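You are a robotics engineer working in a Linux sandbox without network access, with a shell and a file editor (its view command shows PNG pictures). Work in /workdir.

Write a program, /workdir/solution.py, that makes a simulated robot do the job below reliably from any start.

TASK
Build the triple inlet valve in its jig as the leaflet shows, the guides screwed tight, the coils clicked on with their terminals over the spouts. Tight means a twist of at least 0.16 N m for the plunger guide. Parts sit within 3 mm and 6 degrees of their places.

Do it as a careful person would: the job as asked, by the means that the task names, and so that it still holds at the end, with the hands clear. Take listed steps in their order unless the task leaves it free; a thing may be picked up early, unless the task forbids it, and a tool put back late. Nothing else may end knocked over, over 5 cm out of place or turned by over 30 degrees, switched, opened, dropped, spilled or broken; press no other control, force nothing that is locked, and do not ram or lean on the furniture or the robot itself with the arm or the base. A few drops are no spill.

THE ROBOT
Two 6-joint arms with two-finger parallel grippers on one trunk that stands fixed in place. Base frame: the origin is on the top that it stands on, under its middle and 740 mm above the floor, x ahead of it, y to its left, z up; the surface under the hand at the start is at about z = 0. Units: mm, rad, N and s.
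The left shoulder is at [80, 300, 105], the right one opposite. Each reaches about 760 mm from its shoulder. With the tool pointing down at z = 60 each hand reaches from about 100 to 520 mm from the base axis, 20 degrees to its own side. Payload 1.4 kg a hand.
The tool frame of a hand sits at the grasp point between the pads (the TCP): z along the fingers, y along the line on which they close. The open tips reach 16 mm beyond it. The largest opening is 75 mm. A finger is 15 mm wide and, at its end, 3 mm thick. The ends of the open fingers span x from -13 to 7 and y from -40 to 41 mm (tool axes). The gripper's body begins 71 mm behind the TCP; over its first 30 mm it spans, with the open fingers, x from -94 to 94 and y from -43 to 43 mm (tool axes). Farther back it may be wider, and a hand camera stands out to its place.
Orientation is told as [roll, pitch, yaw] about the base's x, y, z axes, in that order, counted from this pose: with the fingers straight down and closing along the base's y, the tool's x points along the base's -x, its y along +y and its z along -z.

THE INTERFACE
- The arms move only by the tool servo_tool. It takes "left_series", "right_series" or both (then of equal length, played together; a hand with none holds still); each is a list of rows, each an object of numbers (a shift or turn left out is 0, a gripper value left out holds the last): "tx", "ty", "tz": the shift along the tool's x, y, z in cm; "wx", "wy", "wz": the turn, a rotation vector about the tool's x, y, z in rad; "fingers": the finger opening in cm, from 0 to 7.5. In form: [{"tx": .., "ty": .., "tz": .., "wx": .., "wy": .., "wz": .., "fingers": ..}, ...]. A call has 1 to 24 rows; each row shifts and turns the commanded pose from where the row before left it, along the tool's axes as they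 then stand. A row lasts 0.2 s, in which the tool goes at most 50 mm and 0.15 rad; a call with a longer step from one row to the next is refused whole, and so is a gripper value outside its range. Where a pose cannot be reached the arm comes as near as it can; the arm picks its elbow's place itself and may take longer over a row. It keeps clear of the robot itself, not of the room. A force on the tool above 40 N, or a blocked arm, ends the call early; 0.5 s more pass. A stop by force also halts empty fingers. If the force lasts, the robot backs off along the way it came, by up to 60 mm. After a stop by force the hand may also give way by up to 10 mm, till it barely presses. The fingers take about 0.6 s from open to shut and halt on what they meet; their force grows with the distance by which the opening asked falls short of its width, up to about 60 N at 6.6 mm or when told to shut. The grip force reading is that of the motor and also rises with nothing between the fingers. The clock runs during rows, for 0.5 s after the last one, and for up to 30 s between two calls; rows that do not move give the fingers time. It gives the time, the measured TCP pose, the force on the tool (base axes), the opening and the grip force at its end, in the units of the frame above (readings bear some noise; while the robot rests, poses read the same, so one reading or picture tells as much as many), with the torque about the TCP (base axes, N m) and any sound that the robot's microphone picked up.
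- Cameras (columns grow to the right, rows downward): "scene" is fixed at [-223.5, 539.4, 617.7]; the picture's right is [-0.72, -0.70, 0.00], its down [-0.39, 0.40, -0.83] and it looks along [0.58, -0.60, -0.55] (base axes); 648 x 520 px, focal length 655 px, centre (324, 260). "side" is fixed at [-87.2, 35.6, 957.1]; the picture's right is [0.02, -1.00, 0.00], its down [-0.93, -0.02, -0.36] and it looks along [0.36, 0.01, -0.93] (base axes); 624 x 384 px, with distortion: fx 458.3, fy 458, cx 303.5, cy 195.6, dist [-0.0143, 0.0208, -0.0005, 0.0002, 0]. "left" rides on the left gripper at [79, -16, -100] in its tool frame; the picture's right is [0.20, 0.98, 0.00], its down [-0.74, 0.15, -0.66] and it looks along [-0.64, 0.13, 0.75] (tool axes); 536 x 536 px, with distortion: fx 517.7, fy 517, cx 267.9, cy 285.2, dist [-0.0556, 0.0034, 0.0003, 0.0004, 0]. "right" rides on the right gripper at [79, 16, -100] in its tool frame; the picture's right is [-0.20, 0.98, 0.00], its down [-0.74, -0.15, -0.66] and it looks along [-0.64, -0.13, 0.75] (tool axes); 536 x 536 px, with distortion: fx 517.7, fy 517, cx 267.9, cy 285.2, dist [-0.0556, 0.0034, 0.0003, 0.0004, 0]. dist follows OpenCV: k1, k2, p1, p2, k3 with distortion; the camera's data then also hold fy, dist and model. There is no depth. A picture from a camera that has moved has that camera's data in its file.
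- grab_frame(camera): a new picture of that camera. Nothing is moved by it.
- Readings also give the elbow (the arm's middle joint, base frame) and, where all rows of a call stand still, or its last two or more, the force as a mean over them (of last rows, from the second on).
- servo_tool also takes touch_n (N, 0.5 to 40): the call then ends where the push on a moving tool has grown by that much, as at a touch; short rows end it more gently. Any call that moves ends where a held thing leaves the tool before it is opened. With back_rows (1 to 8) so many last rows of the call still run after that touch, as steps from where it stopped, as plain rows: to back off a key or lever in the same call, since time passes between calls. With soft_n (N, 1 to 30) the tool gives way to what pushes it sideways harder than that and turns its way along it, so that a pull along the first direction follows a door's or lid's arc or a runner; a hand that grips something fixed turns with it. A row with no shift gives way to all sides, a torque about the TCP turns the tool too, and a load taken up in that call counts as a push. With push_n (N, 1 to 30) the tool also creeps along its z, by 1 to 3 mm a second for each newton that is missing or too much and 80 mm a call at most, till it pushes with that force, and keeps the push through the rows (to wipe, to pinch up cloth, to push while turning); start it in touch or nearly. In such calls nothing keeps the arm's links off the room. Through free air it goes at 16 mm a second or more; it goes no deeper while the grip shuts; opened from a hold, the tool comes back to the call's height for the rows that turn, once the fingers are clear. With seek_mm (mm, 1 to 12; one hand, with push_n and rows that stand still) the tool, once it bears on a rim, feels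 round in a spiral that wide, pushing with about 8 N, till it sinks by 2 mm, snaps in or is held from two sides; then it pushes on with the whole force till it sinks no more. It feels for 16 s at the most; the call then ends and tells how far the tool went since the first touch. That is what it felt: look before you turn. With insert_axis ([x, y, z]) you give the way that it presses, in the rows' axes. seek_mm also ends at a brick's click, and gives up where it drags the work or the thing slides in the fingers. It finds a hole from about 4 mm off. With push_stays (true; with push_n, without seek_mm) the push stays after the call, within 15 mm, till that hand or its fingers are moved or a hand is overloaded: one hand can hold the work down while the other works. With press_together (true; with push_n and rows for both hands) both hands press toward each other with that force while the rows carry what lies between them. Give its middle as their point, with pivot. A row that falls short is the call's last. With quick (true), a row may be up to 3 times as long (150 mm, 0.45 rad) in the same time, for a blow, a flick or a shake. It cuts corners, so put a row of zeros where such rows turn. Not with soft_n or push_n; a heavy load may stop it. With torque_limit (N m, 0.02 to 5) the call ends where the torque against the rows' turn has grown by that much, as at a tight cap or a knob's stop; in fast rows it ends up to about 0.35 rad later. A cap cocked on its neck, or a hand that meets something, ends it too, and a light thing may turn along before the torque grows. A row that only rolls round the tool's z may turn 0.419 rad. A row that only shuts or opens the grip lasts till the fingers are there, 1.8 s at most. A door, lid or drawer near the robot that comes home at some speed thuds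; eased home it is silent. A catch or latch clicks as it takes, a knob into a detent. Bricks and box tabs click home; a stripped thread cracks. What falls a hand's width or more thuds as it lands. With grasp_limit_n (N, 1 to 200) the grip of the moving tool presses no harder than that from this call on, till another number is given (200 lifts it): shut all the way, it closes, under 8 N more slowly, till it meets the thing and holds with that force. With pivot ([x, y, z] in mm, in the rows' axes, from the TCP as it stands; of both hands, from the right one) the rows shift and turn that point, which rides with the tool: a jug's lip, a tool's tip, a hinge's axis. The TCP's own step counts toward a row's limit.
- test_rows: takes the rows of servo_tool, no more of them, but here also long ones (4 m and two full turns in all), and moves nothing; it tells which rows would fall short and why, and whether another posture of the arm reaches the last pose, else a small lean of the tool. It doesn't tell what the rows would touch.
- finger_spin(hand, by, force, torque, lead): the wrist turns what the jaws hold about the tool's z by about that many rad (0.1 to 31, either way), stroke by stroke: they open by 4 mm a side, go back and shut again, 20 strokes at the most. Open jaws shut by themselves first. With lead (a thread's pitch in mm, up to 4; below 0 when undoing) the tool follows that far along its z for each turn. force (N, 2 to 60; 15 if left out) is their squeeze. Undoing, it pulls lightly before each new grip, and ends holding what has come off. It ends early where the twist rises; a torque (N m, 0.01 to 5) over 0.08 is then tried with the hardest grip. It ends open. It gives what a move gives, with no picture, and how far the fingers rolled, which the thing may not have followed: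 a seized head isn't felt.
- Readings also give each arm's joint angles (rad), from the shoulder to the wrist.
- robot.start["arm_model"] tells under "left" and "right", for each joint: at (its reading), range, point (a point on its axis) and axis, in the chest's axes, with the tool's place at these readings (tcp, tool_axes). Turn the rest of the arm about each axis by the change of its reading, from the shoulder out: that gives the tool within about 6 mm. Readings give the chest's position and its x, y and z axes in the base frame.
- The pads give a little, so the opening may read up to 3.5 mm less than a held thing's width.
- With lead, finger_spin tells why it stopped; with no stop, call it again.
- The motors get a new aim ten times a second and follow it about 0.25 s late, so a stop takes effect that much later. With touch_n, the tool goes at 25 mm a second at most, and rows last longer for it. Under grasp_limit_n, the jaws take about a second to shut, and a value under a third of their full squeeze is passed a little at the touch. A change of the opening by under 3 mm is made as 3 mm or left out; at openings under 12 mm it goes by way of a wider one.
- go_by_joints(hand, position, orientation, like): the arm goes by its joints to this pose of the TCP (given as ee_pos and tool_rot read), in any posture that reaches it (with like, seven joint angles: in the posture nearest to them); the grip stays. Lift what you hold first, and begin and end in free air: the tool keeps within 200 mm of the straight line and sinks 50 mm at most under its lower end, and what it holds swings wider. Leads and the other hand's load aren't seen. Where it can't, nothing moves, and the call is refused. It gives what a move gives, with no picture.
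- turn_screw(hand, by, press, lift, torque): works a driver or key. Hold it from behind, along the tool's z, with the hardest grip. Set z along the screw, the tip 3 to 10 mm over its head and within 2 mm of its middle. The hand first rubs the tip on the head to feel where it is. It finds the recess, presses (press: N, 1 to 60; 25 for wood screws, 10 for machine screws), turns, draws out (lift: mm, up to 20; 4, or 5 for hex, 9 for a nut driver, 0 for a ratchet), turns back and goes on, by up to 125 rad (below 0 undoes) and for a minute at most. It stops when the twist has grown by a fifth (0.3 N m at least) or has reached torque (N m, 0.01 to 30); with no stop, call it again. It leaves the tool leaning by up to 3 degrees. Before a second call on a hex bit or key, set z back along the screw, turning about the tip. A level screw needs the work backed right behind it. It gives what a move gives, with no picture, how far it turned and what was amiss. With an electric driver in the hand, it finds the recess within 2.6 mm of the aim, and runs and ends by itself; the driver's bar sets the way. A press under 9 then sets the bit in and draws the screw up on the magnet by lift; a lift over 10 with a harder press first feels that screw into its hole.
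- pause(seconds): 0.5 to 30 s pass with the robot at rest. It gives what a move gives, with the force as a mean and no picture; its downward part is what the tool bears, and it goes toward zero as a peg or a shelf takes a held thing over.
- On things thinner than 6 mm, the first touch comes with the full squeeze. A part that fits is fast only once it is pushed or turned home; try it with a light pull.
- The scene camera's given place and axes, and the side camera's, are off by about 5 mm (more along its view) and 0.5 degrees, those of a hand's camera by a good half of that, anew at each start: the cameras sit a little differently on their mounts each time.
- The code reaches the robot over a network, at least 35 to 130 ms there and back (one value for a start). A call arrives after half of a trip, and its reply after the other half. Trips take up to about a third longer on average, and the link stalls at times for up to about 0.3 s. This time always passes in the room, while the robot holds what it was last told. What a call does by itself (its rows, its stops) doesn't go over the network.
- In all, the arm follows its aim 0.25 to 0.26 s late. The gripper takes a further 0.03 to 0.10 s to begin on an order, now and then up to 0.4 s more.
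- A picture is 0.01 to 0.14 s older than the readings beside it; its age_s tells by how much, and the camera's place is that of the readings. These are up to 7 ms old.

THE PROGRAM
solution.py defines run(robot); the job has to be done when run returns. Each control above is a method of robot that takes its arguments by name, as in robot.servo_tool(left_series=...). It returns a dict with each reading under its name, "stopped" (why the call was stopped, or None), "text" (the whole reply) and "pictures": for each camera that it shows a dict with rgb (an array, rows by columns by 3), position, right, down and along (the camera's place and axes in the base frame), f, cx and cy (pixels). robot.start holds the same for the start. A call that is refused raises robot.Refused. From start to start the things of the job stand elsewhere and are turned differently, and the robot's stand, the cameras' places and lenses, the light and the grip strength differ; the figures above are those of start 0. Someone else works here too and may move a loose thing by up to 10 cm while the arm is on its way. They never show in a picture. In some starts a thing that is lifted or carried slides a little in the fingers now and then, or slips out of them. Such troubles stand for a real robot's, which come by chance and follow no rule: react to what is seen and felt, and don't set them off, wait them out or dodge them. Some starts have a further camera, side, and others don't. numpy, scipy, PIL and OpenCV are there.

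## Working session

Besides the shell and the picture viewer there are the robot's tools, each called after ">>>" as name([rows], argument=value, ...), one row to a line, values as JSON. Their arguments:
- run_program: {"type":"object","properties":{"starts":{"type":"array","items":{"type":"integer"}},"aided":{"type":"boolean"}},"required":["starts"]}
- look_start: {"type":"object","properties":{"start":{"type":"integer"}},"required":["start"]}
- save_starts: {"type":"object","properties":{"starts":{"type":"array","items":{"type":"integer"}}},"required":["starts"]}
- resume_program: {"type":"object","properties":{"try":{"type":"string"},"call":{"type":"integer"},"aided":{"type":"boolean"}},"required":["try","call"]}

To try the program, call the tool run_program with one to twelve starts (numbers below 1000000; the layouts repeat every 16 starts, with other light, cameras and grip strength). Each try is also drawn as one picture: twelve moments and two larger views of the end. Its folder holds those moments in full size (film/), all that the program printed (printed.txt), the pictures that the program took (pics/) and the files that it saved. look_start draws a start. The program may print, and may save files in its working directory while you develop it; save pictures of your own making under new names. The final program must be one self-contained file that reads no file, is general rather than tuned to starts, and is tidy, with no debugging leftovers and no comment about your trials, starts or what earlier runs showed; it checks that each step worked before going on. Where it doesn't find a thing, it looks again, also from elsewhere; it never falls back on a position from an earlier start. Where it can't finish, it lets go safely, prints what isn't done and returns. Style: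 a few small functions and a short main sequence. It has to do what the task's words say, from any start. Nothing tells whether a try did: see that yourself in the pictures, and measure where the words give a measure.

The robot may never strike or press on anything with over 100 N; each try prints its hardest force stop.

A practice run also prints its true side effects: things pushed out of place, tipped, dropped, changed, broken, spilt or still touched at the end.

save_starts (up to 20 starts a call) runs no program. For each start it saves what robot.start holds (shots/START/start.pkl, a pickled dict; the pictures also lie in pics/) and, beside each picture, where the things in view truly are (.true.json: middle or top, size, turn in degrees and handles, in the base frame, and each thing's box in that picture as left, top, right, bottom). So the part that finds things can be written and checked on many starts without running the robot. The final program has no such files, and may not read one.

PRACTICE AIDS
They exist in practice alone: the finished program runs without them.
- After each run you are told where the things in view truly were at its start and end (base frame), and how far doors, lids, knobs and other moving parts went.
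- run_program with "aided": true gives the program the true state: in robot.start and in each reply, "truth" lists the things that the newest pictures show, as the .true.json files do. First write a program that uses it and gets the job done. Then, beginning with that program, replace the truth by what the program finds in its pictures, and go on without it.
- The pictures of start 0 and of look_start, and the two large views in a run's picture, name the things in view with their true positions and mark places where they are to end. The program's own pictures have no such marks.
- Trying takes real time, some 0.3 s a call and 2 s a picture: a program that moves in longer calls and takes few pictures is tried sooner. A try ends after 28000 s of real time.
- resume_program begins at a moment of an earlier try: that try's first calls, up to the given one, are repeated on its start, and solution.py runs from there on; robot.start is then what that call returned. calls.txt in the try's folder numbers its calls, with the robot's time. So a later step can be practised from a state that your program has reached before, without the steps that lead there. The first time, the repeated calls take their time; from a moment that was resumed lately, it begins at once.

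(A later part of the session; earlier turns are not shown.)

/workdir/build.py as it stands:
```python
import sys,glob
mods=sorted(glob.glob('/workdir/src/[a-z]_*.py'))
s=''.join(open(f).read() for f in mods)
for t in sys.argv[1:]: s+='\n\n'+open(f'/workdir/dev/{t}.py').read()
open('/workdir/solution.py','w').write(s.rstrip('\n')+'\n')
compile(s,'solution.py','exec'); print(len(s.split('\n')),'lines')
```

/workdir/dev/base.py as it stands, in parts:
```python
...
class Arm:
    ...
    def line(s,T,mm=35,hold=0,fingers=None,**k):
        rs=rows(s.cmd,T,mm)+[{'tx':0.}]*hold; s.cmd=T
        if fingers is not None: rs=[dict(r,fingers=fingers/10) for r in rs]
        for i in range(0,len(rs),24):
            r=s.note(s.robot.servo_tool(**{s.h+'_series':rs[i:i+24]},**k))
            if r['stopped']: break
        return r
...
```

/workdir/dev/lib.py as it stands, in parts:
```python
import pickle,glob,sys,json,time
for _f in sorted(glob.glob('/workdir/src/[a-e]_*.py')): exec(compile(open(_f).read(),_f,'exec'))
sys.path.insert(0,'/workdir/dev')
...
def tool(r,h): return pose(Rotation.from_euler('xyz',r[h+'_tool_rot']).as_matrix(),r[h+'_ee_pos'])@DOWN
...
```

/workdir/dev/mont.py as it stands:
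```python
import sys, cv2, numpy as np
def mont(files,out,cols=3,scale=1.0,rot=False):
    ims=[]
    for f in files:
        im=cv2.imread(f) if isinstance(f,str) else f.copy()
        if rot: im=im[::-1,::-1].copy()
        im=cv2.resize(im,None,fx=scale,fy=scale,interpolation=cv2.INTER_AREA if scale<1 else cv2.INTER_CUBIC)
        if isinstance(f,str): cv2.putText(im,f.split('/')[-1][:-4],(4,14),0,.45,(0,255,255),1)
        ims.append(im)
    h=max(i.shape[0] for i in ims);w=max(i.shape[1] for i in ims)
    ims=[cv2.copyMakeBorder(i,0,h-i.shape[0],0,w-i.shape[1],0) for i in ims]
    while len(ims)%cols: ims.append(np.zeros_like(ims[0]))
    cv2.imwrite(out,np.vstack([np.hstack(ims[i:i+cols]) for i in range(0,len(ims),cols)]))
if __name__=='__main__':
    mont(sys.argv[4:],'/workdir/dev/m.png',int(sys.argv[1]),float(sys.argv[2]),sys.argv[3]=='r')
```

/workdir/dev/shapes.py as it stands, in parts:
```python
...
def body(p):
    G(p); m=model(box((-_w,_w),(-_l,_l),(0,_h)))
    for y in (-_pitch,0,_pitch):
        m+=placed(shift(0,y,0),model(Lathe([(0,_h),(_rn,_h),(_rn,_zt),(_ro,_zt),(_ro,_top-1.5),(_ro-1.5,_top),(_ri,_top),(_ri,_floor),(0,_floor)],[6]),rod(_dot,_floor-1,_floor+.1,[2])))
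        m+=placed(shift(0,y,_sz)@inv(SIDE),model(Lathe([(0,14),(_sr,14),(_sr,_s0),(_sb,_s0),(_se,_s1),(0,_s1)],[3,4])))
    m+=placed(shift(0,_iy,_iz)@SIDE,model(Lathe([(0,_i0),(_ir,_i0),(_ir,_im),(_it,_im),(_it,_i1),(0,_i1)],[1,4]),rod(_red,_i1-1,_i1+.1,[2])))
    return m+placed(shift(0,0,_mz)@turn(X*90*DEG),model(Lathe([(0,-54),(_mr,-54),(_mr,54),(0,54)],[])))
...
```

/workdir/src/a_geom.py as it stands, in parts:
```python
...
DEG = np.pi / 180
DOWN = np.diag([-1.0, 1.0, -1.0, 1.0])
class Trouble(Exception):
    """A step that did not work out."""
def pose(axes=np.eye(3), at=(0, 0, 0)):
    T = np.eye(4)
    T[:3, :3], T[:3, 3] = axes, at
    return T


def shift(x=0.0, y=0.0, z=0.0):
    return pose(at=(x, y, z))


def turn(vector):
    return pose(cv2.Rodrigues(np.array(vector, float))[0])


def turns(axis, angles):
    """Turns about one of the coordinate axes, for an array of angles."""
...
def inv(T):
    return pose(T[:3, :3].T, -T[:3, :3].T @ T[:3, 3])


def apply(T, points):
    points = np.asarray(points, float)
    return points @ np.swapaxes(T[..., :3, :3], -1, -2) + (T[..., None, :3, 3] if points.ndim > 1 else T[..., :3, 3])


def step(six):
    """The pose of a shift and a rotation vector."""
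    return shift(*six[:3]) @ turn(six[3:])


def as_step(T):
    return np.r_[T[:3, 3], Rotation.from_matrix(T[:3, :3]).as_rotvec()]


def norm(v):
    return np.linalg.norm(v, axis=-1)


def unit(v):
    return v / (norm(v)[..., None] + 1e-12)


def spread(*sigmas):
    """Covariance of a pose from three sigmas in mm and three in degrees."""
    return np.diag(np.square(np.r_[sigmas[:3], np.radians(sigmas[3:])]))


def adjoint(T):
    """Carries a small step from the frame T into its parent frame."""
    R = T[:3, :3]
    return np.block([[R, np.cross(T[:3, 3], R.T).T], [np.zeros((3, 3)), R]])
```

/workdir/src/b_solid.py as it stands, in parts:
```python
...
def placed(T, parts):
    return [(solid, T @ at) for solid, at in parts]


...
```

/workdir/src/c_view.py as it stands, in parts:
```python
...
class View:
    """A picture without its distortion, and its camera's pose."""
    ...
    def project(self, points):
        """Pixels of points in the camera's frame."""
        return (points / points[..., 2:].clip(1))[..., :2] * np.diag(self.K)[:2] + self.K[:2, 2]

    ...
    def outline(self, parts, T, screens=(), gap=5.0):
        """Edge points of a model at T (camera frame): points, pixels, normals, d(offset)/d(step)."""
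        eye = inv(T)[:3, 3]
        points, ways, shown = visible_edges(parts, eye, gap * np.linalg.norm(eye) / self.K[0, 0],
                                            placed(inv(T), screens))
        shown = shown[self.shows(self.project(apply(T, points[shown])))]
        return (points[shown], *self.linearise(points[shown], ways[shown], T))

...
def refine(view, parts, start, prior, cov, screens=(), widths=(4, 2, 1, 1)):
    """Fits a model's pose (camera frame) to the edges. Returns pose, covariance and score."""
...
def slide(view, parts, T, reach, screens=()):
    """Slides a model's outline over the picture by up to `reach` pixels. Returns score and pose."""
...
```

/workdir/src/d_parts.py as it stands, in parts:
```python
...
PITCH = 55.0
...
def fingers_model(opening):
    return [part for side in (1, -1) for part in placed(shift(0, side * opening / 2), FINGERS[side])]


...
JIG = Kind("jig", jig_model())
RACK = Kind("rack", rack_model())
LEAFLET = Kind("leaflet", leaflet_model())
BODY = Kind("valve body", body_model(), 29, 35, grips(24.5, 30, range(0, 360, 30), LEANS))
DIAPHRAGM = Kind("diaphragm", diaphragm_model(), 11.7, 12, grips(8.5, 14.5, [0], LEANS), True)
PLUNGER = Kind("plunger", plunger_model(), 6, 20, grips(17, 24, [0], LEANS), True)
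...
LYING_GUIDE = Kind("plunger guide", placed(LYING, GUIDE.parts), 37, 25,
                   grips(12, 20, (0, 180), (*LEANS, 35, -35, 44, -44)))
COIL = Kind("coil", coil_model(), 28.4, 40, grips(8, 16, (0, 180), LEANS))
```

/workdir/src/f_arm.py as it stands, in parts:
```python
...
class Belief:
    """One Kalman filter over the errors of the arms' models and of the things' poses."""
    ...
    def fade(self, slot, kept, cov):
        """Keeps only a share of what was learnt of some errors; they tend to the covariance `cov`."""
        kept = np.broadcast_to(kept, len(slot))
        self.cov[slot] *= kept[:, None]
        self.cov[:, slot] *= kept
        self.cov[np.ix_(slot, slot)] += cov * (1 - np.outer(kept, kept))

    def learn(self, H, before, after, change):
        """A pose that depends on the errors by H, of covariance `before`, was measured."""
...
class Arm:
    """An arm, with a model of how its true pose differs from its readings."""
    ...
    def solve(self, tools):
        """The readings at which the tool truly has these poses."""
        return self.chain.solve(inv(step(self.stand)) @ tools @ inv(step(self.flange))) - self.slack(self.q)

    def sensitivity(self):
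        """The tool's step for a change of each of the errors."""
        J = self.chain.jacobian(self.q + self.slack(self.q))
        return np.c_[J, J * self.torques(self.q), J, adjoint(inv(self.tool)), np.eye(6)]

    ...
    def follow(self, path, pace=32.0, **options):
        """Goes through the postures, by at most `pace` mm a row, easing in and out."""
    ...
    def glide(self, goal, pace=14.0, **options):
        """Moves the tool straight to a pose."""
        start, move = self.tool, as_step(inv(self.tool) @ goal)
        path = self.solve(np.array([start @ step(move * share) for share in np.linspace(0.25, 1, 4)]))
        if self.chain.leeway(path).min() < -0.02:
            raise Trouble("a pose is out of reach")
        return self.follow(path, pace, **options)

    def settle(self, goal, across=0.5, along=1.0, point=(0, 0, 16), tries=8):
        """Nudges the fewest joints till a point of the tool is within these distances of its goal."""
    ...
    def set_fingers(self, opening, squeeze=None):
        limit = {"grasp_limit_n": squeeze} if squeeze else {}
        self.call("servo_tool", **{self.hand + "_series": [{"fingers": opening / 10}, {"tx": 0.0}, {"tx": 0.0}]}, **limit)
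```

View /workdir/dev/m.png

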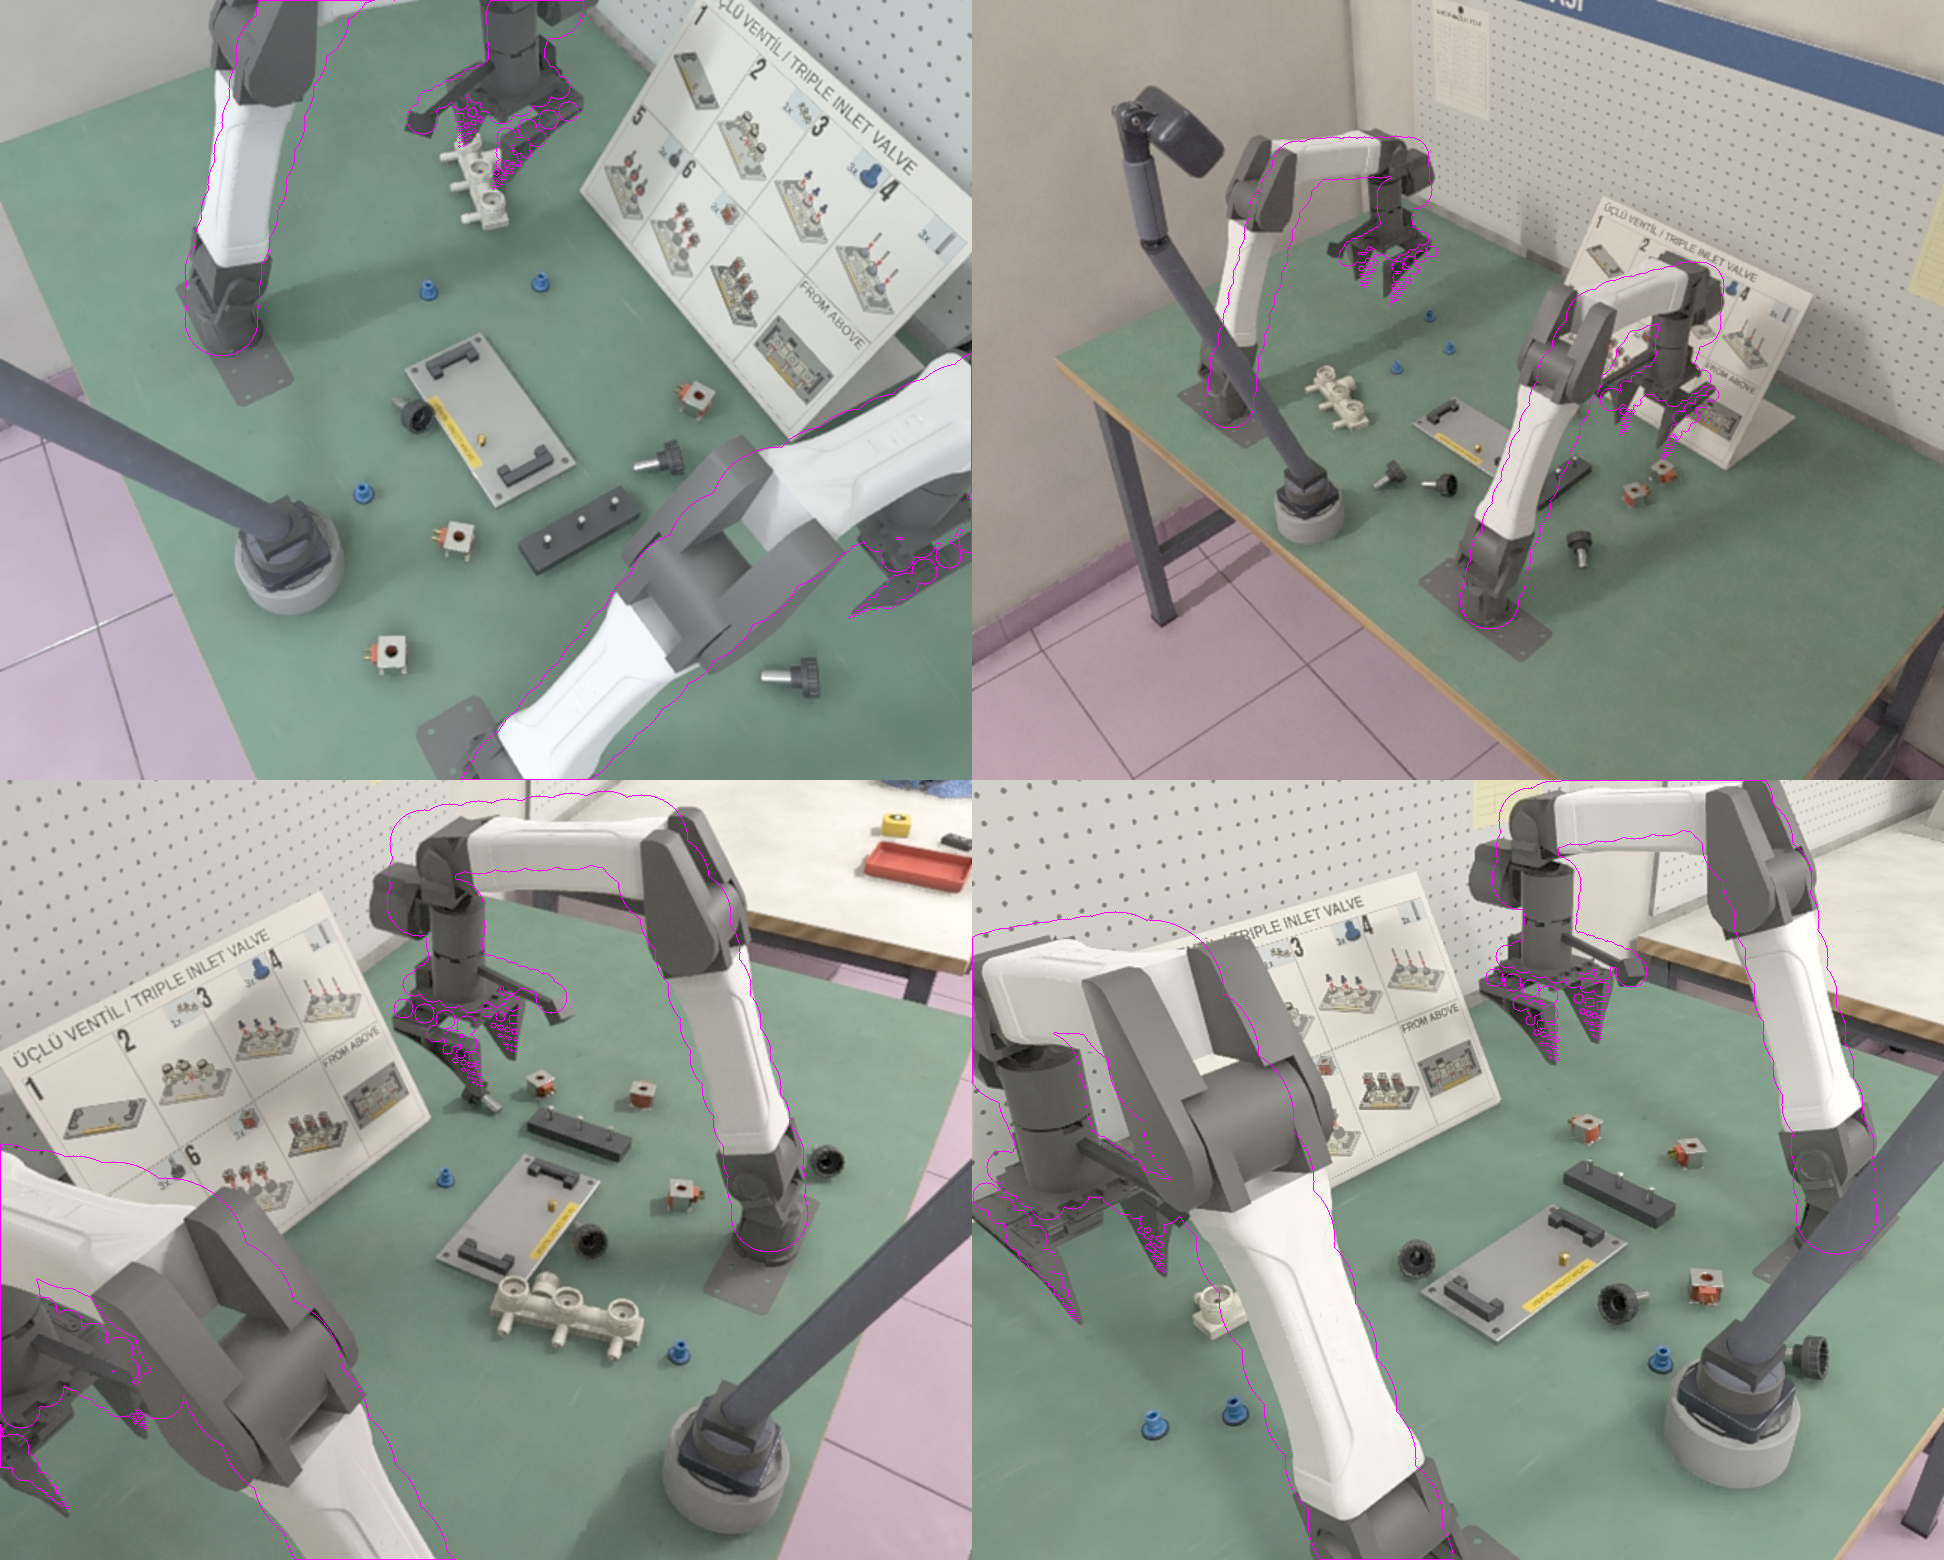

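```bash
cd /workdir; cat > src/g_room.py <<'EOF'
# ---------------------------------------------------------------- the work cell and the room in it

def beads(a, b, radius, gap=None):
    """Spheres (x, y, z, radius) along a line."""
    centres = np.linspace(a, b, int(np.ceil(norm(np.subtract(a, b)) / (gap or radius))) + 1)
    return np.c_[centres, np.full(len(centres), radius)]


def moved(T, spheres):
    centres = apply(T, spheres[:, :3])
    return np.concatenate([centres, np.broadcast_to(spheres[:, 3:], centres.shape[:-1] + (1,))], -1)


def gaps_between(spheres, others):
    """For each row of `spheres` its least distance from `others` (one set, or one for each row)."""
    a, b = spheres[..., :3], others[..., :3]
    squares = (a ** 2).sum(-1)[..., None] + (b ** 2).sum(-1)[..., None, :] - 2 * a @ np.swapaxes(b, -1, -2)
    return (np.sqrt(squares.clip(0)) - spheres[..., 3:] - others[..., None, :, 3]).min((-1, -2))


def hand_spheres(arm, opening):
    camera = arm.mount[:3, 3] + (2, 0, -3)
    found = [beads((-44, 0, -112), (-44, 0, -130), 31), beads((-15, 0, -115), camera, 13), beads(camera, camera, 17)]
    found += [beads((x, -30, -84), (x, 30, -84), 14, 25) for x in (-80, -56, -32, -8)]
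    for z, back, radius in ((14.3, -6, 1.7), (8, -11.5, 2.2), (0, -18.5, 3), (-11, -28, 4), (-24, -39, 6.5),
                            (-42, -54, 10), (-66, -94, 10)):
        for y in (radius + opening / 2, -radius - opening / 2):
            found.append(beads((back + radius, y, z), (8 - radius, y, z), radius, 2.4 * radius + 2))
    return np.vstack(found)


LINKS = (beads((0, 0, -70), (15, 0, 0), 43), beads((45, 0, 0), (264, 0, 0), 40),
         np.vstack([beads((0, 0, 0), (55, 0, 50), 52), beads((100, 0, 45), (252, 0, 0), 38)]),
         beads((10, 0, 30), (74, 0, 42), 38), beads((0, 0, 0), (20, 0, 0), 33))
POLE = np.vstack([beads((0, 0, 15), (0, 0, 40), 62), beads((0, 0, 75), (0, 0, 75), 48),
                  beads((-12, 0, 120), (-190, 0, 560), 30)])


def link_spheres(frames):
    return [moved(T, spheres) for T, spheres in zip(frames, LINKS)]


def parked(arm, swing=50 * DEG):
    """A folded posture, swung outward, with the hand above everything on the table."""
    return np.array([swing * np.sign(arm.chain.base[1]), -2.05, 2.0, 1.35, 0, 0])


class Thing:
    """A thing and its pose: in the room, or in the tool's frame while an arm holds it."""

    def __init__(self, kind, at, cov, belief):
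        self.kind, self.pose, self.belief, self.holder, self.done = kind, at, belief, None, False
        belief.add(self, cov)

    def correct(self, change):
        self.pose = self.pose @ step(change)

    def put(self, at, cov):
        self.pose = at
        self.belief.fade(self.slot, 0.0, cov)

    @property
    def world(self):
        return self.holder.tool @ self.pose if self.holder else self.pose

    @property
    def middle(self):
        return apply(self.world, self.kind.middle)


class Cell:
    """The robot and everything that is known around it."""

    def __init__(self, robot):
        self.robot, self.belief, self.things = robot, Belief(), []
        self.arms = [Arm(robot, hand, self.belief) for hand in ("left", "right")]
        self.dice = np.random.default_rng(0)

    def add(self, kind, at, cov):
        self.things.append(Thing(kind, at, cov, self.belief))
        return self.things[-1]

    def all(self, *kinds):
        return [thing for thing in self.things if thing.kind in kinds]

    def other(self, arm):
        return self.arms[arm is self.arms[0]]

    def bounds(self):
        """The corners of the space that is taken to be free of walls."""
        places = np.array([(0, -430, 0), (570, 430, 0)] + [t.middle for t in self.things if t.kind.squeeze])
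        return places.min(0) - (400, 135, 0), places.max(0) + (120, 135, 1000)


def clearance(cell, arm, q, opening, without=()):
    """The least distance of the arm and its load from all else, for an array of postures."""
    frames, other = arm.frames(q), cell.other(arm)
    hand = hand_spheres(arm, opening)
    if arm.load and arm.load not in without:
        hand = np.vstack([hand, np.pad(apply(arm.load.pose, arm.load.kind.corners), ((0, 0), (0, 1)))])
    hand, links = moved(frames[-1], hand), link_spheres(frames)
    spheres = np.concatenate([hand, *links[1:]], 1)
    resting = other.frames(parked(other))
    fixed = np.vstack([POLE, *link_spheres(resting), moved(resting[-1], hand_spheres(other, 75)[::3] + (0, 0, 0, 10))])
    low, high = cell.bounds()
    least = np.min([gaps_between(spheres, fixed), gaps_between(hand, np.concatenate(links[:2], 1)),
                    (np.minimum(spheres[..., :3] - low, high - spheres[..., :3]) - spheres[..., 3:]).min((1, 2))], 0)
    owner, spheres = np.repeat(np.arange(len(q)), spheres.shape[1]), spheres.reshape(-1, 4)
    for thing in cell.things:
        if not thing.holder and thing not in without:
            near = np.flatnonzero(spheres[:, 2] - spheres[:, 3] < thing.middle[2] + thing.kind.size + 30)
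            near = near[norm(spheres[near, :3] - thing.middle) - spheres[near, 3] < thing.kind.size + 30]
            depth = apply(inv(thing.pose), spheres[near, :3]) @ thing.kind.planes[:, :3].T + thing.kind.planes[:, 3]
            np.minimum.at(least, owner[near], depth.max(1) - spheres[near, 3] - 8 * (thing.kind is LEAFLET))
    return least


def pose_costs(cell, arm, tools, opening, rise=0.0, without=(), margin=2.5):
    """How awkward each tool pose is, with the way up from it; infinite where it cannot be taken."""
    flat = tools.reshape(-1, 4, 4)
    q = np.array([arm.solve(shift(z=z) @ flat) for z in ((0, rise / 2, rise) if rise else (0,))])
    leeway, room = arm.chain.leeway(q).min(0), np.zeros(len(flat))
    able = np.flatnonzero(leeway > 0.03)
    for some in np.array_split(able, len(able) // 300 + 1) if len(able) else ():
        room[some] = np.min([clearance(cell, arm, level[some], opening, without) for level in q], 0)
    costs = (((0.22 - leeway).clip(0) / 0.1) ** 2 + ((margin + 9 - room).clip(0) / 3) ** 2
             + 12 * (1 + flat[:, 2, 2]) + 0.15 * q[0, :, 5] ** 2)
    return np.where(room > margin, costs, np.inf).reshape(tools.shape[:-2])


def find_path(cell, arm, goal):
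    """Postures that lead to the goal well clear of everything, from a lazily checked road map."""
    ends = np.array([arm.q, goal])
    cramped = clearance(cell, arm, ends, arm.opening) - 3

    def roomy(q):
        wanted = np.min(cramped + 55 * norm(q[:, None, :5] - ends[:, :5]), 1).clip(max=24)
        leeway = min(arm.chain.leeway(ends).min() - 0.01, 0.02)
        return (clearance(cell, arm, q, arm.opening) > wanted) & (arm.chain.leeway(q) > leeway)

    for count, scatter in ((0, 0), (60, 0.15), (150, 0.35), (250, 0.7)):
        nodes = arm.q + cell.dice.uniform(-0.4, 1.4, (count, 1)).clip(0, 1) * (goal - arm.q)
        nodes += scatter * (cell.dice.normal(size=(count, 6)) - (0, 0.6, 0.3, 0, 0, 0))
        nodes = np.vstack([ends, nodes[roomy(nodes)] if count else nodes])
        lengths, checked = norm(nodes[:, None] - nodes) + 0.3, set()
        for _ in range(250):
            before = dijkstra(lengths, indices=1, return_predecessors=True)[1]
            if before[0] < 0:
                break
            route = [0]
            while route[-1] != 1:
                route.append(before[route[-1]])
            for a, b in zip(route, route[1:]):
                if (a, b) not in checked and not roomy(np.linspace(*nodes[[a, b]], int(lengths[a, b] / 0.04))).all():
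                    lengths[a, b] = lengths[b, a] = 0
                    break
                checked.add((a, b))
            else:
                return nodes[route[1:]]
    raise Trouble("no free way for the arm")


def travel(cell, arm, goal):
    """Takes an arm to a posture, with the other one parked."""
    other = cell.other(arm)
    for mover, posture in ((other, parked(other)), (arm, goal)):
        if norm(mover.q - posture) > (0.15 if mover is other else 0.01):
            for q in find_path(cell, mover, posture):
                if not mover.follow([q]):
                    raise Trouble("the arm was stopped on its way")


EOF
cat > src/h_measure.py <<'EOF'
# ---------------------------------------------------------------- measuring with a hand's camera

FIT_NOISE = spread(0.1, 0.1, 0.1, 0.1, 0.1, 0.1)
ON_TABLE = spread(8, 8, 0.2, 0.2, 0.2, 10)


def hand_view(arm):
    view = View(arm.robot.grab_frame(camera=arm.hand)["pictures"][arm.hand])
    view.screened[int(view.project(apply(inv(arm.mount), (8, 0, -58)))[1]):] = 1
    return view


def set_mount(cell, arm):
    """Finds where the camera truly sits, from the open fingers in its picture."""
    arm.set_fingers(75)
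    view, parts, guess = hand_view(arm), fingers_model(arm.opening), inv(arm.mount)
    fit, _, score = refine(view, parts, slide(view, parts, guess, 30)[1], guess,
                           adjoint(arm.mount) @ spread(2.5, 2.5, 2.5, 0.4, 0.4, 0.4) @ adjoint(arm.mount).T,
                           widths=(5, 4, 3, 2, 1, 1))
    if score > 0.35:
        arm.mount = inv(fit)
    return score > 0.35


def screens_for(cell, arm, thing, camera):
    """The solids that may hide a thing, in the camera's frame."""
    found = placed(inv(arm.mount), fingers_model(arm.opening - 1) + fingers_model(arm.opening + 3))
    ray = thing.middle - camera[:3, 3]
    for other in cell.things:
        to = other.middle - camera[:3, 3]
        apart = np.arccos(np.clip(unit(ray) @ unit(to), -1, 1))
        if other is not thing and apart < thing.kind.size / norm(ray) + other.kind.size / norm(to):
            if norm(to) - other.kind.size < norm(ray) + thing.kind.size:
                found += placed(inv(camera) @ other.world, other.kind.parts)
    return found


def measure(cell, arm, view, thing, least=0.42):
    """Fits a thing where it is expected in the picture, and learns from it; tells whether it is there."""
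    camera, parts = arm.tool @ arm.mount, thing.kind.parts
    guess, screens = inv(camera) @ thing.world, screens_for(cell, arm, thing, camera)
    H = np.zeros((6, len(cell.belief.cov)))
    H[:, thing.slot] = np.eye(6)
    if not thing.holder:
        H[:, arm.slot] = -adjoint(inv(thing.pose) @ arm.tool) @ arm.sensitivity()
    depth = np.r_[inv(guess)[:3, 3] * 0.15 / thing.kind.size, 0, 0, 0]
    before = H @ cell.belief.cov @ H.T + FIT_NOISE + np.outer(depth, depth)
    J = view.outline(parts, guess, screens, gap=10.0)[3]
    if len(J) < 8:
        return False
    doubt = np.sqrt(np.percentile(np.sum(J @ before * J, 1), 80))
    start, widths = guess, (2.5, 1.5, 1, 1)
    if doubt > 3:
        yaws = (0,) if thing.kind.is_round or doubt < 8 else np.sqrt(before[5, 5]) * np.array([0, -0.9, 0.9, -1.8, 1.8])
        start = max((slide(view, parts, guess @ turn(Z * yaw), 3 * doubt + 4, screens) for yaw in yaws),
                    key=lambda found: found[0])[1]
        widths = (5, 4, 3, 2, 1.5, 1, 1) if doubt > 12 else (3, 2, 1.5, 1, 1)
    fit, after, score = refine(view, parts, start, guess, before, screens, widths)
    change = as_step(inv(guess) @ fit)
    thing.fit = fit, score, change, doubt, change @ np.linalg.solve(before, change), screens
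    if score < least or change @ np.linalg.solve(before, change) > 35:
        return False
    blur = np.linalg.inv(np.linalg.inv(after) - np.linalg.inv(before) + 1e-6 * np.eye(6)) + np.diag((0.04 * change) ** 2)
    cell.belief.learn(H, before, np.linalg.inv(np.linalg.inv(blur) + np.linalg.inv(before)), change)
    return True


def look(cell, arm, *things):
    """Takes a picture and measures the things in it; tells for each whether it was seen."""
    view = hand_view(arm)
    return [measure(cell, arm, view, thing) for thing in things]


def viewpoints(cell, arm, point, ranges):
    """Tool poses that have a point in the free part of the picture, and their costs."""
    sights = arm.mount[:3, 3] + np.outer(ranges, arm.mount[:3, :3] @ unit(np.array([0, -0.2, 1])))
    leans = (turns(Y, np.radians([-30, -15, 0, 15, 30, 45]))[:, None] @ turns(X, np.radians([-25, 0, 25]))).reshape(-1, 4, 4)
    axes = (turns(Z, np.radians(np.arange(0, 360, 24)))[:, None] @ DOWN @ leans).reshape(-1, 4, 4)
    tools = np.concatenate([shift(*point) @ axes @ shift(*-sight) for sight in sights])
    steep = -(tools @ arm.mount)[:, 2, 2]
    return tools, np.where(steep > 0.5, pose_costs(cell, arm, tools, arm.opening, margin=28) + 4 * (1 - steep), np.inf)


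def calibrate(cell, arm, jig):
    """Learns the arm's errors by looking at the jig from postures as unlike as may be."""
    tools, costs = viewpoints(cell, arm, jig.middle, (190, 240))
    postures, seen = arm.solve(tools), 0
    novelty = np.full(len(tools), 3.0)
    for _ in range(10):
        best = np.argmin(0.15 * costs - novelty)
        travel(cell, arm, postures[best])
        seen += look(cell, arm, jig, *cell.all(RACK))[0]
        novelty = np.minimum(novelty, norm((postures - postures[best]) * (1.5, 1.5, 1.5, 1, 1.3, 0.6)) * 2)
        if seen == 5:
            return
    raise Trouble("the jig is not seen by the " + arm.hand + " hand")


EOF
cat > src/k_handle.py <<'EOF'
# ---------------------------------------------------------------- picking and placing

def opening_for(kind):
    return kind.width + 15


def rise_for(kind):
    """How far the hand has to rise from a grip for its fingers to clear the thing."""
    return kind.height - apply(kind.holds[0], 16 * Z)[2] + 20


def grip_costs(cell, thing, places, rise=0.0, without=(), kind=None):
    """Costs [place, arm, hold, spin] of holding the thing at these places."""
    kind = kind or thing.kind
    tools = np.array(places)[:, None, None] @ kind.spins @ kind.holds[:, None]
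    return np.stack([pose_costs(cell, arm, tools, opening_for(kind), max(rise, rise_for(kind)), [thing, *without])
                     for arm in cell.arms], 1)


def pick(cell, arm, thing, hold):
    """Takes a thing with the tool at `hold` in the thing's frame, and lifts it."""
    kind = thing.kind
    arm.set_fingers(opening_for(kind))
    travel(cell, arm, arm.solve(shift(z=rise_for(kind)) @ thing.pose @ hold))
    for height in (rise_for(kind) - 14, 0):
        if not look(cell, arm, thing)[0]:
            raise Trouble("the " + kind.name + " is not where it was")
        arm.glide(shift(z=height) @ thing.pose @ hold)
    look(cell, arm, thing)
    arm.settle(thing.pose @ hold, 0.9, 0.9)
    off = as_step(inv(arm.tool) @ thing.pose @ hold) * (1, 0, 1, 0, 1, 0)
    arm.set_fingers(0, kind.squeeze)
    if not -4.5 < arm.opening - kind.width < 2.5:
        raise Trouble("the fingers did not close on the " + kind.name)
    arm.load, thing.holder = thing, arm
    held = step(off) @ inv(hold)
    thing.put(held, adjoint(inv(held)) @ spread(0.6, 0.3, 0.6, 1, 1.5, 2) @ adjoint(inv(held)).T)
    arm.glide(shift(z=rise_for(kind)) @ arm.tool, 9)
    check_hold(cell, arm)


def check_hold(cell, arm, *others):
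    """Measures the held thing, and the others, in one picture."""
    seen = look(cell, arm, arm.load, *others)
    if not seen[0]:
        raise Trouble("the " + arm.load.kind.name + " is no longer in the fingers")
    return seen[1:]


def let_go(cell, arm, at, cov, rise):
    thing = arm.load
    arm.settle(arm.tool, tries=0)
    arm.set_fingers(thing.kind.width + 9)
    arm.load = thing.holder = None
    thing.put(at, cov)
    arm.glide(shift(z=rise) @ arm.tool, 9)


EOF
sed -i 's/\[a-e\]_\*.py/[a-z]_*.py/' dev/lib.py
cat > dev/x_log.py <<'EOF'
import pickle,time,os,traceback
np.set_printoptions(suppress=True,precision=2,linewidth=200)
_f=open('log.txt','w'); _t0=time.time(); _S=dict(n=0,pic=0,truth=None,clock=0,depth=0); os.makedirs('o',exist_ok=True)
def note(*a): print(f"[{_S['n']:4d} {time.time()-_t0:5.0f}s]"+' '*_S['depth'],*a,file=_f,flush=True)
def six(v): return '('+' '.join(f'{x:.1f}' for x in np.r_[v[:3],np.degrees(v[3:])])+')'
class Spy:
    def __init__(s,r): s.r=r; s.start=r.start; s.Refused=r.Refused
    def __getattr__(s,k):
        def f(**a):
            r=getattr(s.r,k)(**a); _S['n']+=1
            if r.get('truth'): _S['truth']=r['truth']
            if k=='grab_frame': _S['raw']=r['pictures'][a['camera']]
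            else:
                extra=[l for l in r['text'].split('\n') if not l.startswith(('left_','right_','chest','clock','truth')) and l.strip()]
                if r.get('stopped') or extra: note('   >>',k,{x:y for x,y in a.items() if 'series' not in x},r.get('stopped'),' | '.join(extra)[:330])
            return r
        return f
_measure=measure
def measure(cell,arm,view,thing,*a,**k):
    thing.fit=None; ok=_measure(cell,arm,view,thing,*a,**k)
    if not hasattr(view,'im'):
        view.im=cv2.resize(np.uint8(255*(view.rgb[:,:,::-1]/255).clip(0,1)**.7),None,fx=1.5,fy=1.5,interpolation=cv2.INTER_CUBIC); view.n=_S['n']; view.keep=[]
    if thing.fit:
        fit,score,ch,doubt,m,scr=thing.fit
        note(f"  see {thing.kind.name[:9]}{'*' if thing.holder else ''} {'ok' if ok else 'NO'} s={score:.2f} d={doubt:.1f} m={m:.1f}",six(ch))
        for p in view.outline(thing.kind.parts,fit,scr,gap=4)[1]: cv2.circle(view.im,tuple(np.int32((p*1.5+.25)*16)),13,(255,0,255) if ok else (0,0,255),-1,cv2.LINE_AA,4)
        view.keep.append((thing.kind.name,thing.kind is LYING_GUIDE,bool(thing.holder),fit,score,ok))
        cv2.imwrite(f'o/{view.n:04d}.jpg',view.im[::-1,::-1],[1,88])
        pickle.dump(dict(pic={**_S['raw'],'rgb':cv2.imencode('.jpg',_S['raw']['rgb'],[1,95])[1]},fits=view.keep,mount=arm.mount,opening=arm.opening,hand=arm.hand,tool=arm.tool),open(f'o/{view.n:04d}.pkl','wb'))
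    else: note('  see',thing.kind.name,'out of view')
    return ok
_settle=Arm.settle
def _s(self,goal,*a,**k):
    n=_S['n']; e=lambda:six(np.r_[apply(self.tool,k.get('point',(0,0,16)))-apply(goal,k.get('point',(0,0,16))),as_step(self.tool@inv(goal))[3:]]); e0=e()
    r=_settle(self,goal,*a,**k); note('  settle',e0,'->',e(),_S['n']-n); return r
Arm.settle=_s
_glide=Arm.glide
def _g(self,goal,*a,**k):
    r=_glide(self,goal,*a,**k); note('  glide',goal[:3,3].round(0),'err',six(np.r_[self.tool[:3,3]-goal[:3,3],as_step(self.tool@inv(goal))[3:]]),'F',self.reply[self.hand+'_force']); return r
Arm.glide=_g
_sf=Arm.set_fingers
def _sf2(self,o,*a,**k):
    r=_sf(self,o,*a,**k); note('  fingers',o,'->',self.opening,self.reply[self.hand+'_grip_force']); return r
Arm.set_fingers=_sf2
def _d(x):
    if isinstance(x,Thing): return f'{x.kind.name}@{x.middle.round(0)}'
    if isinstance(x,Arm): return x.hand
    if isinstance(x,(str,int,float)): return str(x)[:12]
    if isinstance(x,np.ndarray) and x.shape==(6,): return str(x)
    return ''
def traced(name):
    f=globals()[name]
    def g(*a,**k):
        note(name,*filter(None,map(_d,a))); _S['depth']+=1
        try: return f(*a,**k)
        except Trouble as e: note('!! TROUBLE in',name,':',e); raise
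        finally: _S['depth']-=1
    globals()[name]=g
def truth_things(cell):
    T={}
    for t in cell.robot.start['truth']: T[(t['name'],*t['centre'])]=t
    pl=np.array([t['centre'] for t in T.values() if t['name']=='plunger']); c=pl.mean(0)
    cell.add(JIG,shift(c[0]-15,c[1]+165),np.eye(6)*1e-10); cell.add(RACK,shift(c[0],c[1]),spread(5,5,.1,.1,.1,2))
    for t in T.values():
        P=shift(*t['centre'][:2])@turn(Z*(t['yaw']+90)*DEG); n=t['name']
        if n=='leaflet': cell.add(LEAFLET,P,ON_TABLE)
        elif n=='plunger': cell.add(PLUNGER,P@shift(z=5),spread(5,5,.3,1,1,1))
        elif n=='plunger guide': cell.add(LYING_GUIDE,P@turn(Z*-90*DEG)@shift(-17.5),ON_TABLE)
        elif n=='coil': cell.add(COIL,P@shift(7),ON_TABLE)
        elif n=='diaphragm': cell.add(DIAPHRAGM,P,ON_TABLE)
        else: cell.add(BODY,P@shift(1),ON_TABLE)
def say_truth(cell,*names):
    for cam in ('side',): cell.robot.grab_frame(camera=cam)
    j=cell.all(JIG)[0].pose[:3,3]
    note('TRUTH',[(t['name'],t['centre'],t['yaw'],t['tilt']) for t in _S['truth'] if t['name'] in names and abs(t['centre'][0]-j[0])<40 and abs(t['centre'][1]-j[1])<90])
EOF
cat > dev/x_mech.py <<'EOF'
for n in ('travel','pick','calibrate','let_go'): traced(n)
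def go(cell,thing,seat,entry,supports,depth=1.5):
    kind=thing.kind
    a=grip_costs(cell,thing,[thing.pose])[0]; b=grip_costs(cell,thing,[seat()],entry+18,supports)[0]
    tot=a.min(-1)+b.min(-1); i,h=np.unravel_index(tot.argmin(),tot.shape); arm=cell.arms[i]
    note('PLAN',kind.name,arm.hand,h,tot.min(),a.min(),b.min())
    if not np.isfinite(tot.min()): raise Trouble('no plan')
    pick(cell,arm,thing,kind.spins[a[i,h].argmin()]@kind.holds[h]); spin=kind.spins[b[i,h].argmin()]
    goal=lambda z: shift(z=z)@seat()@spin@inv(thing.pose)
    travel(cell,arm,arm.solve(goal(entry+18))); check_hold(cell,arm,*supports)
    arm.glide(goal(entry+5)); check_hold(cell,arm,*supports)
    arm.settle(goal(entry+2.5),.4,point=thing.pose[:3,3]); check_hold(cell,arm,*supports)
    arm.settle(goal(entry+2.5),.4,point=thing.pose[:3,3])
    for z in np.r_[np.arange(entry-3,-depth,-6),-depth]:
        arm.glide(goal(z),4); note('   height',(thing.world-seat())[:3,3])
    check_hold(cell,arm,*supports)
    return arm,spin
def run(robot):
  try:
    cell=Cell(Spy(robot)); truth_things(cell); jig=cell.all(JIG)[0]; body=cell.all(BODY)[0]
    for arm in cell.arms: m=arm.mount; note('mount',set_mount(cell,arm),six(as_step(inv(m)@arm.mount)))
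    for arm in cell.arms: arm.follow([parked(arm)])
    for arm in cell.arms: calibrate(cell,arm,jig); note(arm.errors*np.array([[57]*6]*3+[[1,1,1,57,57,57]]*2))
    arm,_=go(cell,body,lambda:jig.pose@shift(z=8),12,[jig]); let_go(cell,arm,jig.pose@shift(z=8),spread(1,1,.3,.3,.3,.5),35); look(cell,arm,jig,body); say_truth(cell,'valve body')
    for k,d in enumerate(cell.all(DIAPHRAGM)):
      try:
        seat=lambda:body.pose@shift(0,PITCH*(k-1),27)
        arm,_=go(cell,d,seat,7,[jig,body]); let_go(cell,arm,seat(),spread(1,1,1,1,1,1),30); look(cell,arm,jig,body,d); say_truth(cell,'diaphragm'); d.done=True
      except Trouble as e:
        if e.args[0]!='no plan': raise
    for p,d in zip(cell.all(PLUNGER),[d for d in cell.all(DIAPHRAGM) if d.done]):
        seat=lambda:d.pose@shift(z=8)
        arm,_=go(cell,p,seat,11,[jig,body,d],3); let_go(cell,arm,p.world,spread(1,1,2,3,3,1),30); look(cell,arm,jig,body,d,p); say_truth(cell,'plunger')
  except Exception: note(traceback.format_exc())
EOF
python3 build.py x_log x_mech
```

```text
1078 lines
```

>>> run_program(starts=[9], aided=true)

```text
start 9: the program ran to its end; ended at 159 s after 81 calls; force stops 0; side effects: wj diaphragm0 is still touched; picture: runs/008_start9/film.png
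truly, at the start (base frame, mm): valve body middle [456.0, 186.0, 17.0], turned -20.0 degrees; diaphragm middle [199.0, 27.0, 10.0], turned -116.0 degrees; plunger middle [275.0, -165.0, 20.0], turned -90.0 degrees; diaphragm middle [383.0, -58.0, 10.0], turned 122.0 degrees; plunger middle [315.0, -165.0, 20.0], turned -90.0 degrees; diaphragm middle [418.0, 9.0, 10.0], turned -103.0 degrees; plunger middle [355.0, -165.0, 20.0], turned -90.0 degrees; plunger guide middle [262.0, -380.0, 14.0], turned -96.0 degrees; coil middle [76.0, -64.0, 12.0], turned -6.0 degrees; plunger guide middle [439.0, -102.0, 14.0], turned -127.0 degrees; coil middle [179.0, -197.0, 12.0], turned 88.0 degrees; plunger guide middle [377.0, -281.0, 14.0], turned 129.0 degrees; coil middle [465.0, -164.0, 12.0], turned 1.0 degrees; leaflet middle [646.0, -111.0, 133.0], turned -97.0 degrees
truly, at the end (base frame, mm): valve body middle [303.0, 0.0, 25.0], turned -90.0 degrees; diaphragm middle [198.0, 27.0, 10.0], turned -117.0 degrees; plunger middle [275.0, -165.0, 20.0], turned -90.0 degrees; diaphragm middle [383.0, -58.0, 10.0], turned 122.0 degrees; plunger middle [315.0, -165.0, 20.0], turned -90.0 degrees; diaphragm middle [418.0, 9.0, 10.0], turned -103.0 degrees; plunger middle [355.0, -165.0, 20.0], turned -90.0 degrees; plunger guide middle [262.0, -380.0, 14.0], turned -96.0 degrees; coil middle [76.0, -64.0, 12.0], turned -6.0 degrees; plunger guide middle [439.0, -102.0, 14.0], turned -127.0 degrees; coil middle [179.0, -197.0, 12.0], turned 88.0 degrees; plunger guide middle [377.0, -281.0, 14.0], turned 129.0 degrees; coil middle [465.0, -164.0, 12.0], turned 1.0 degrees
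```

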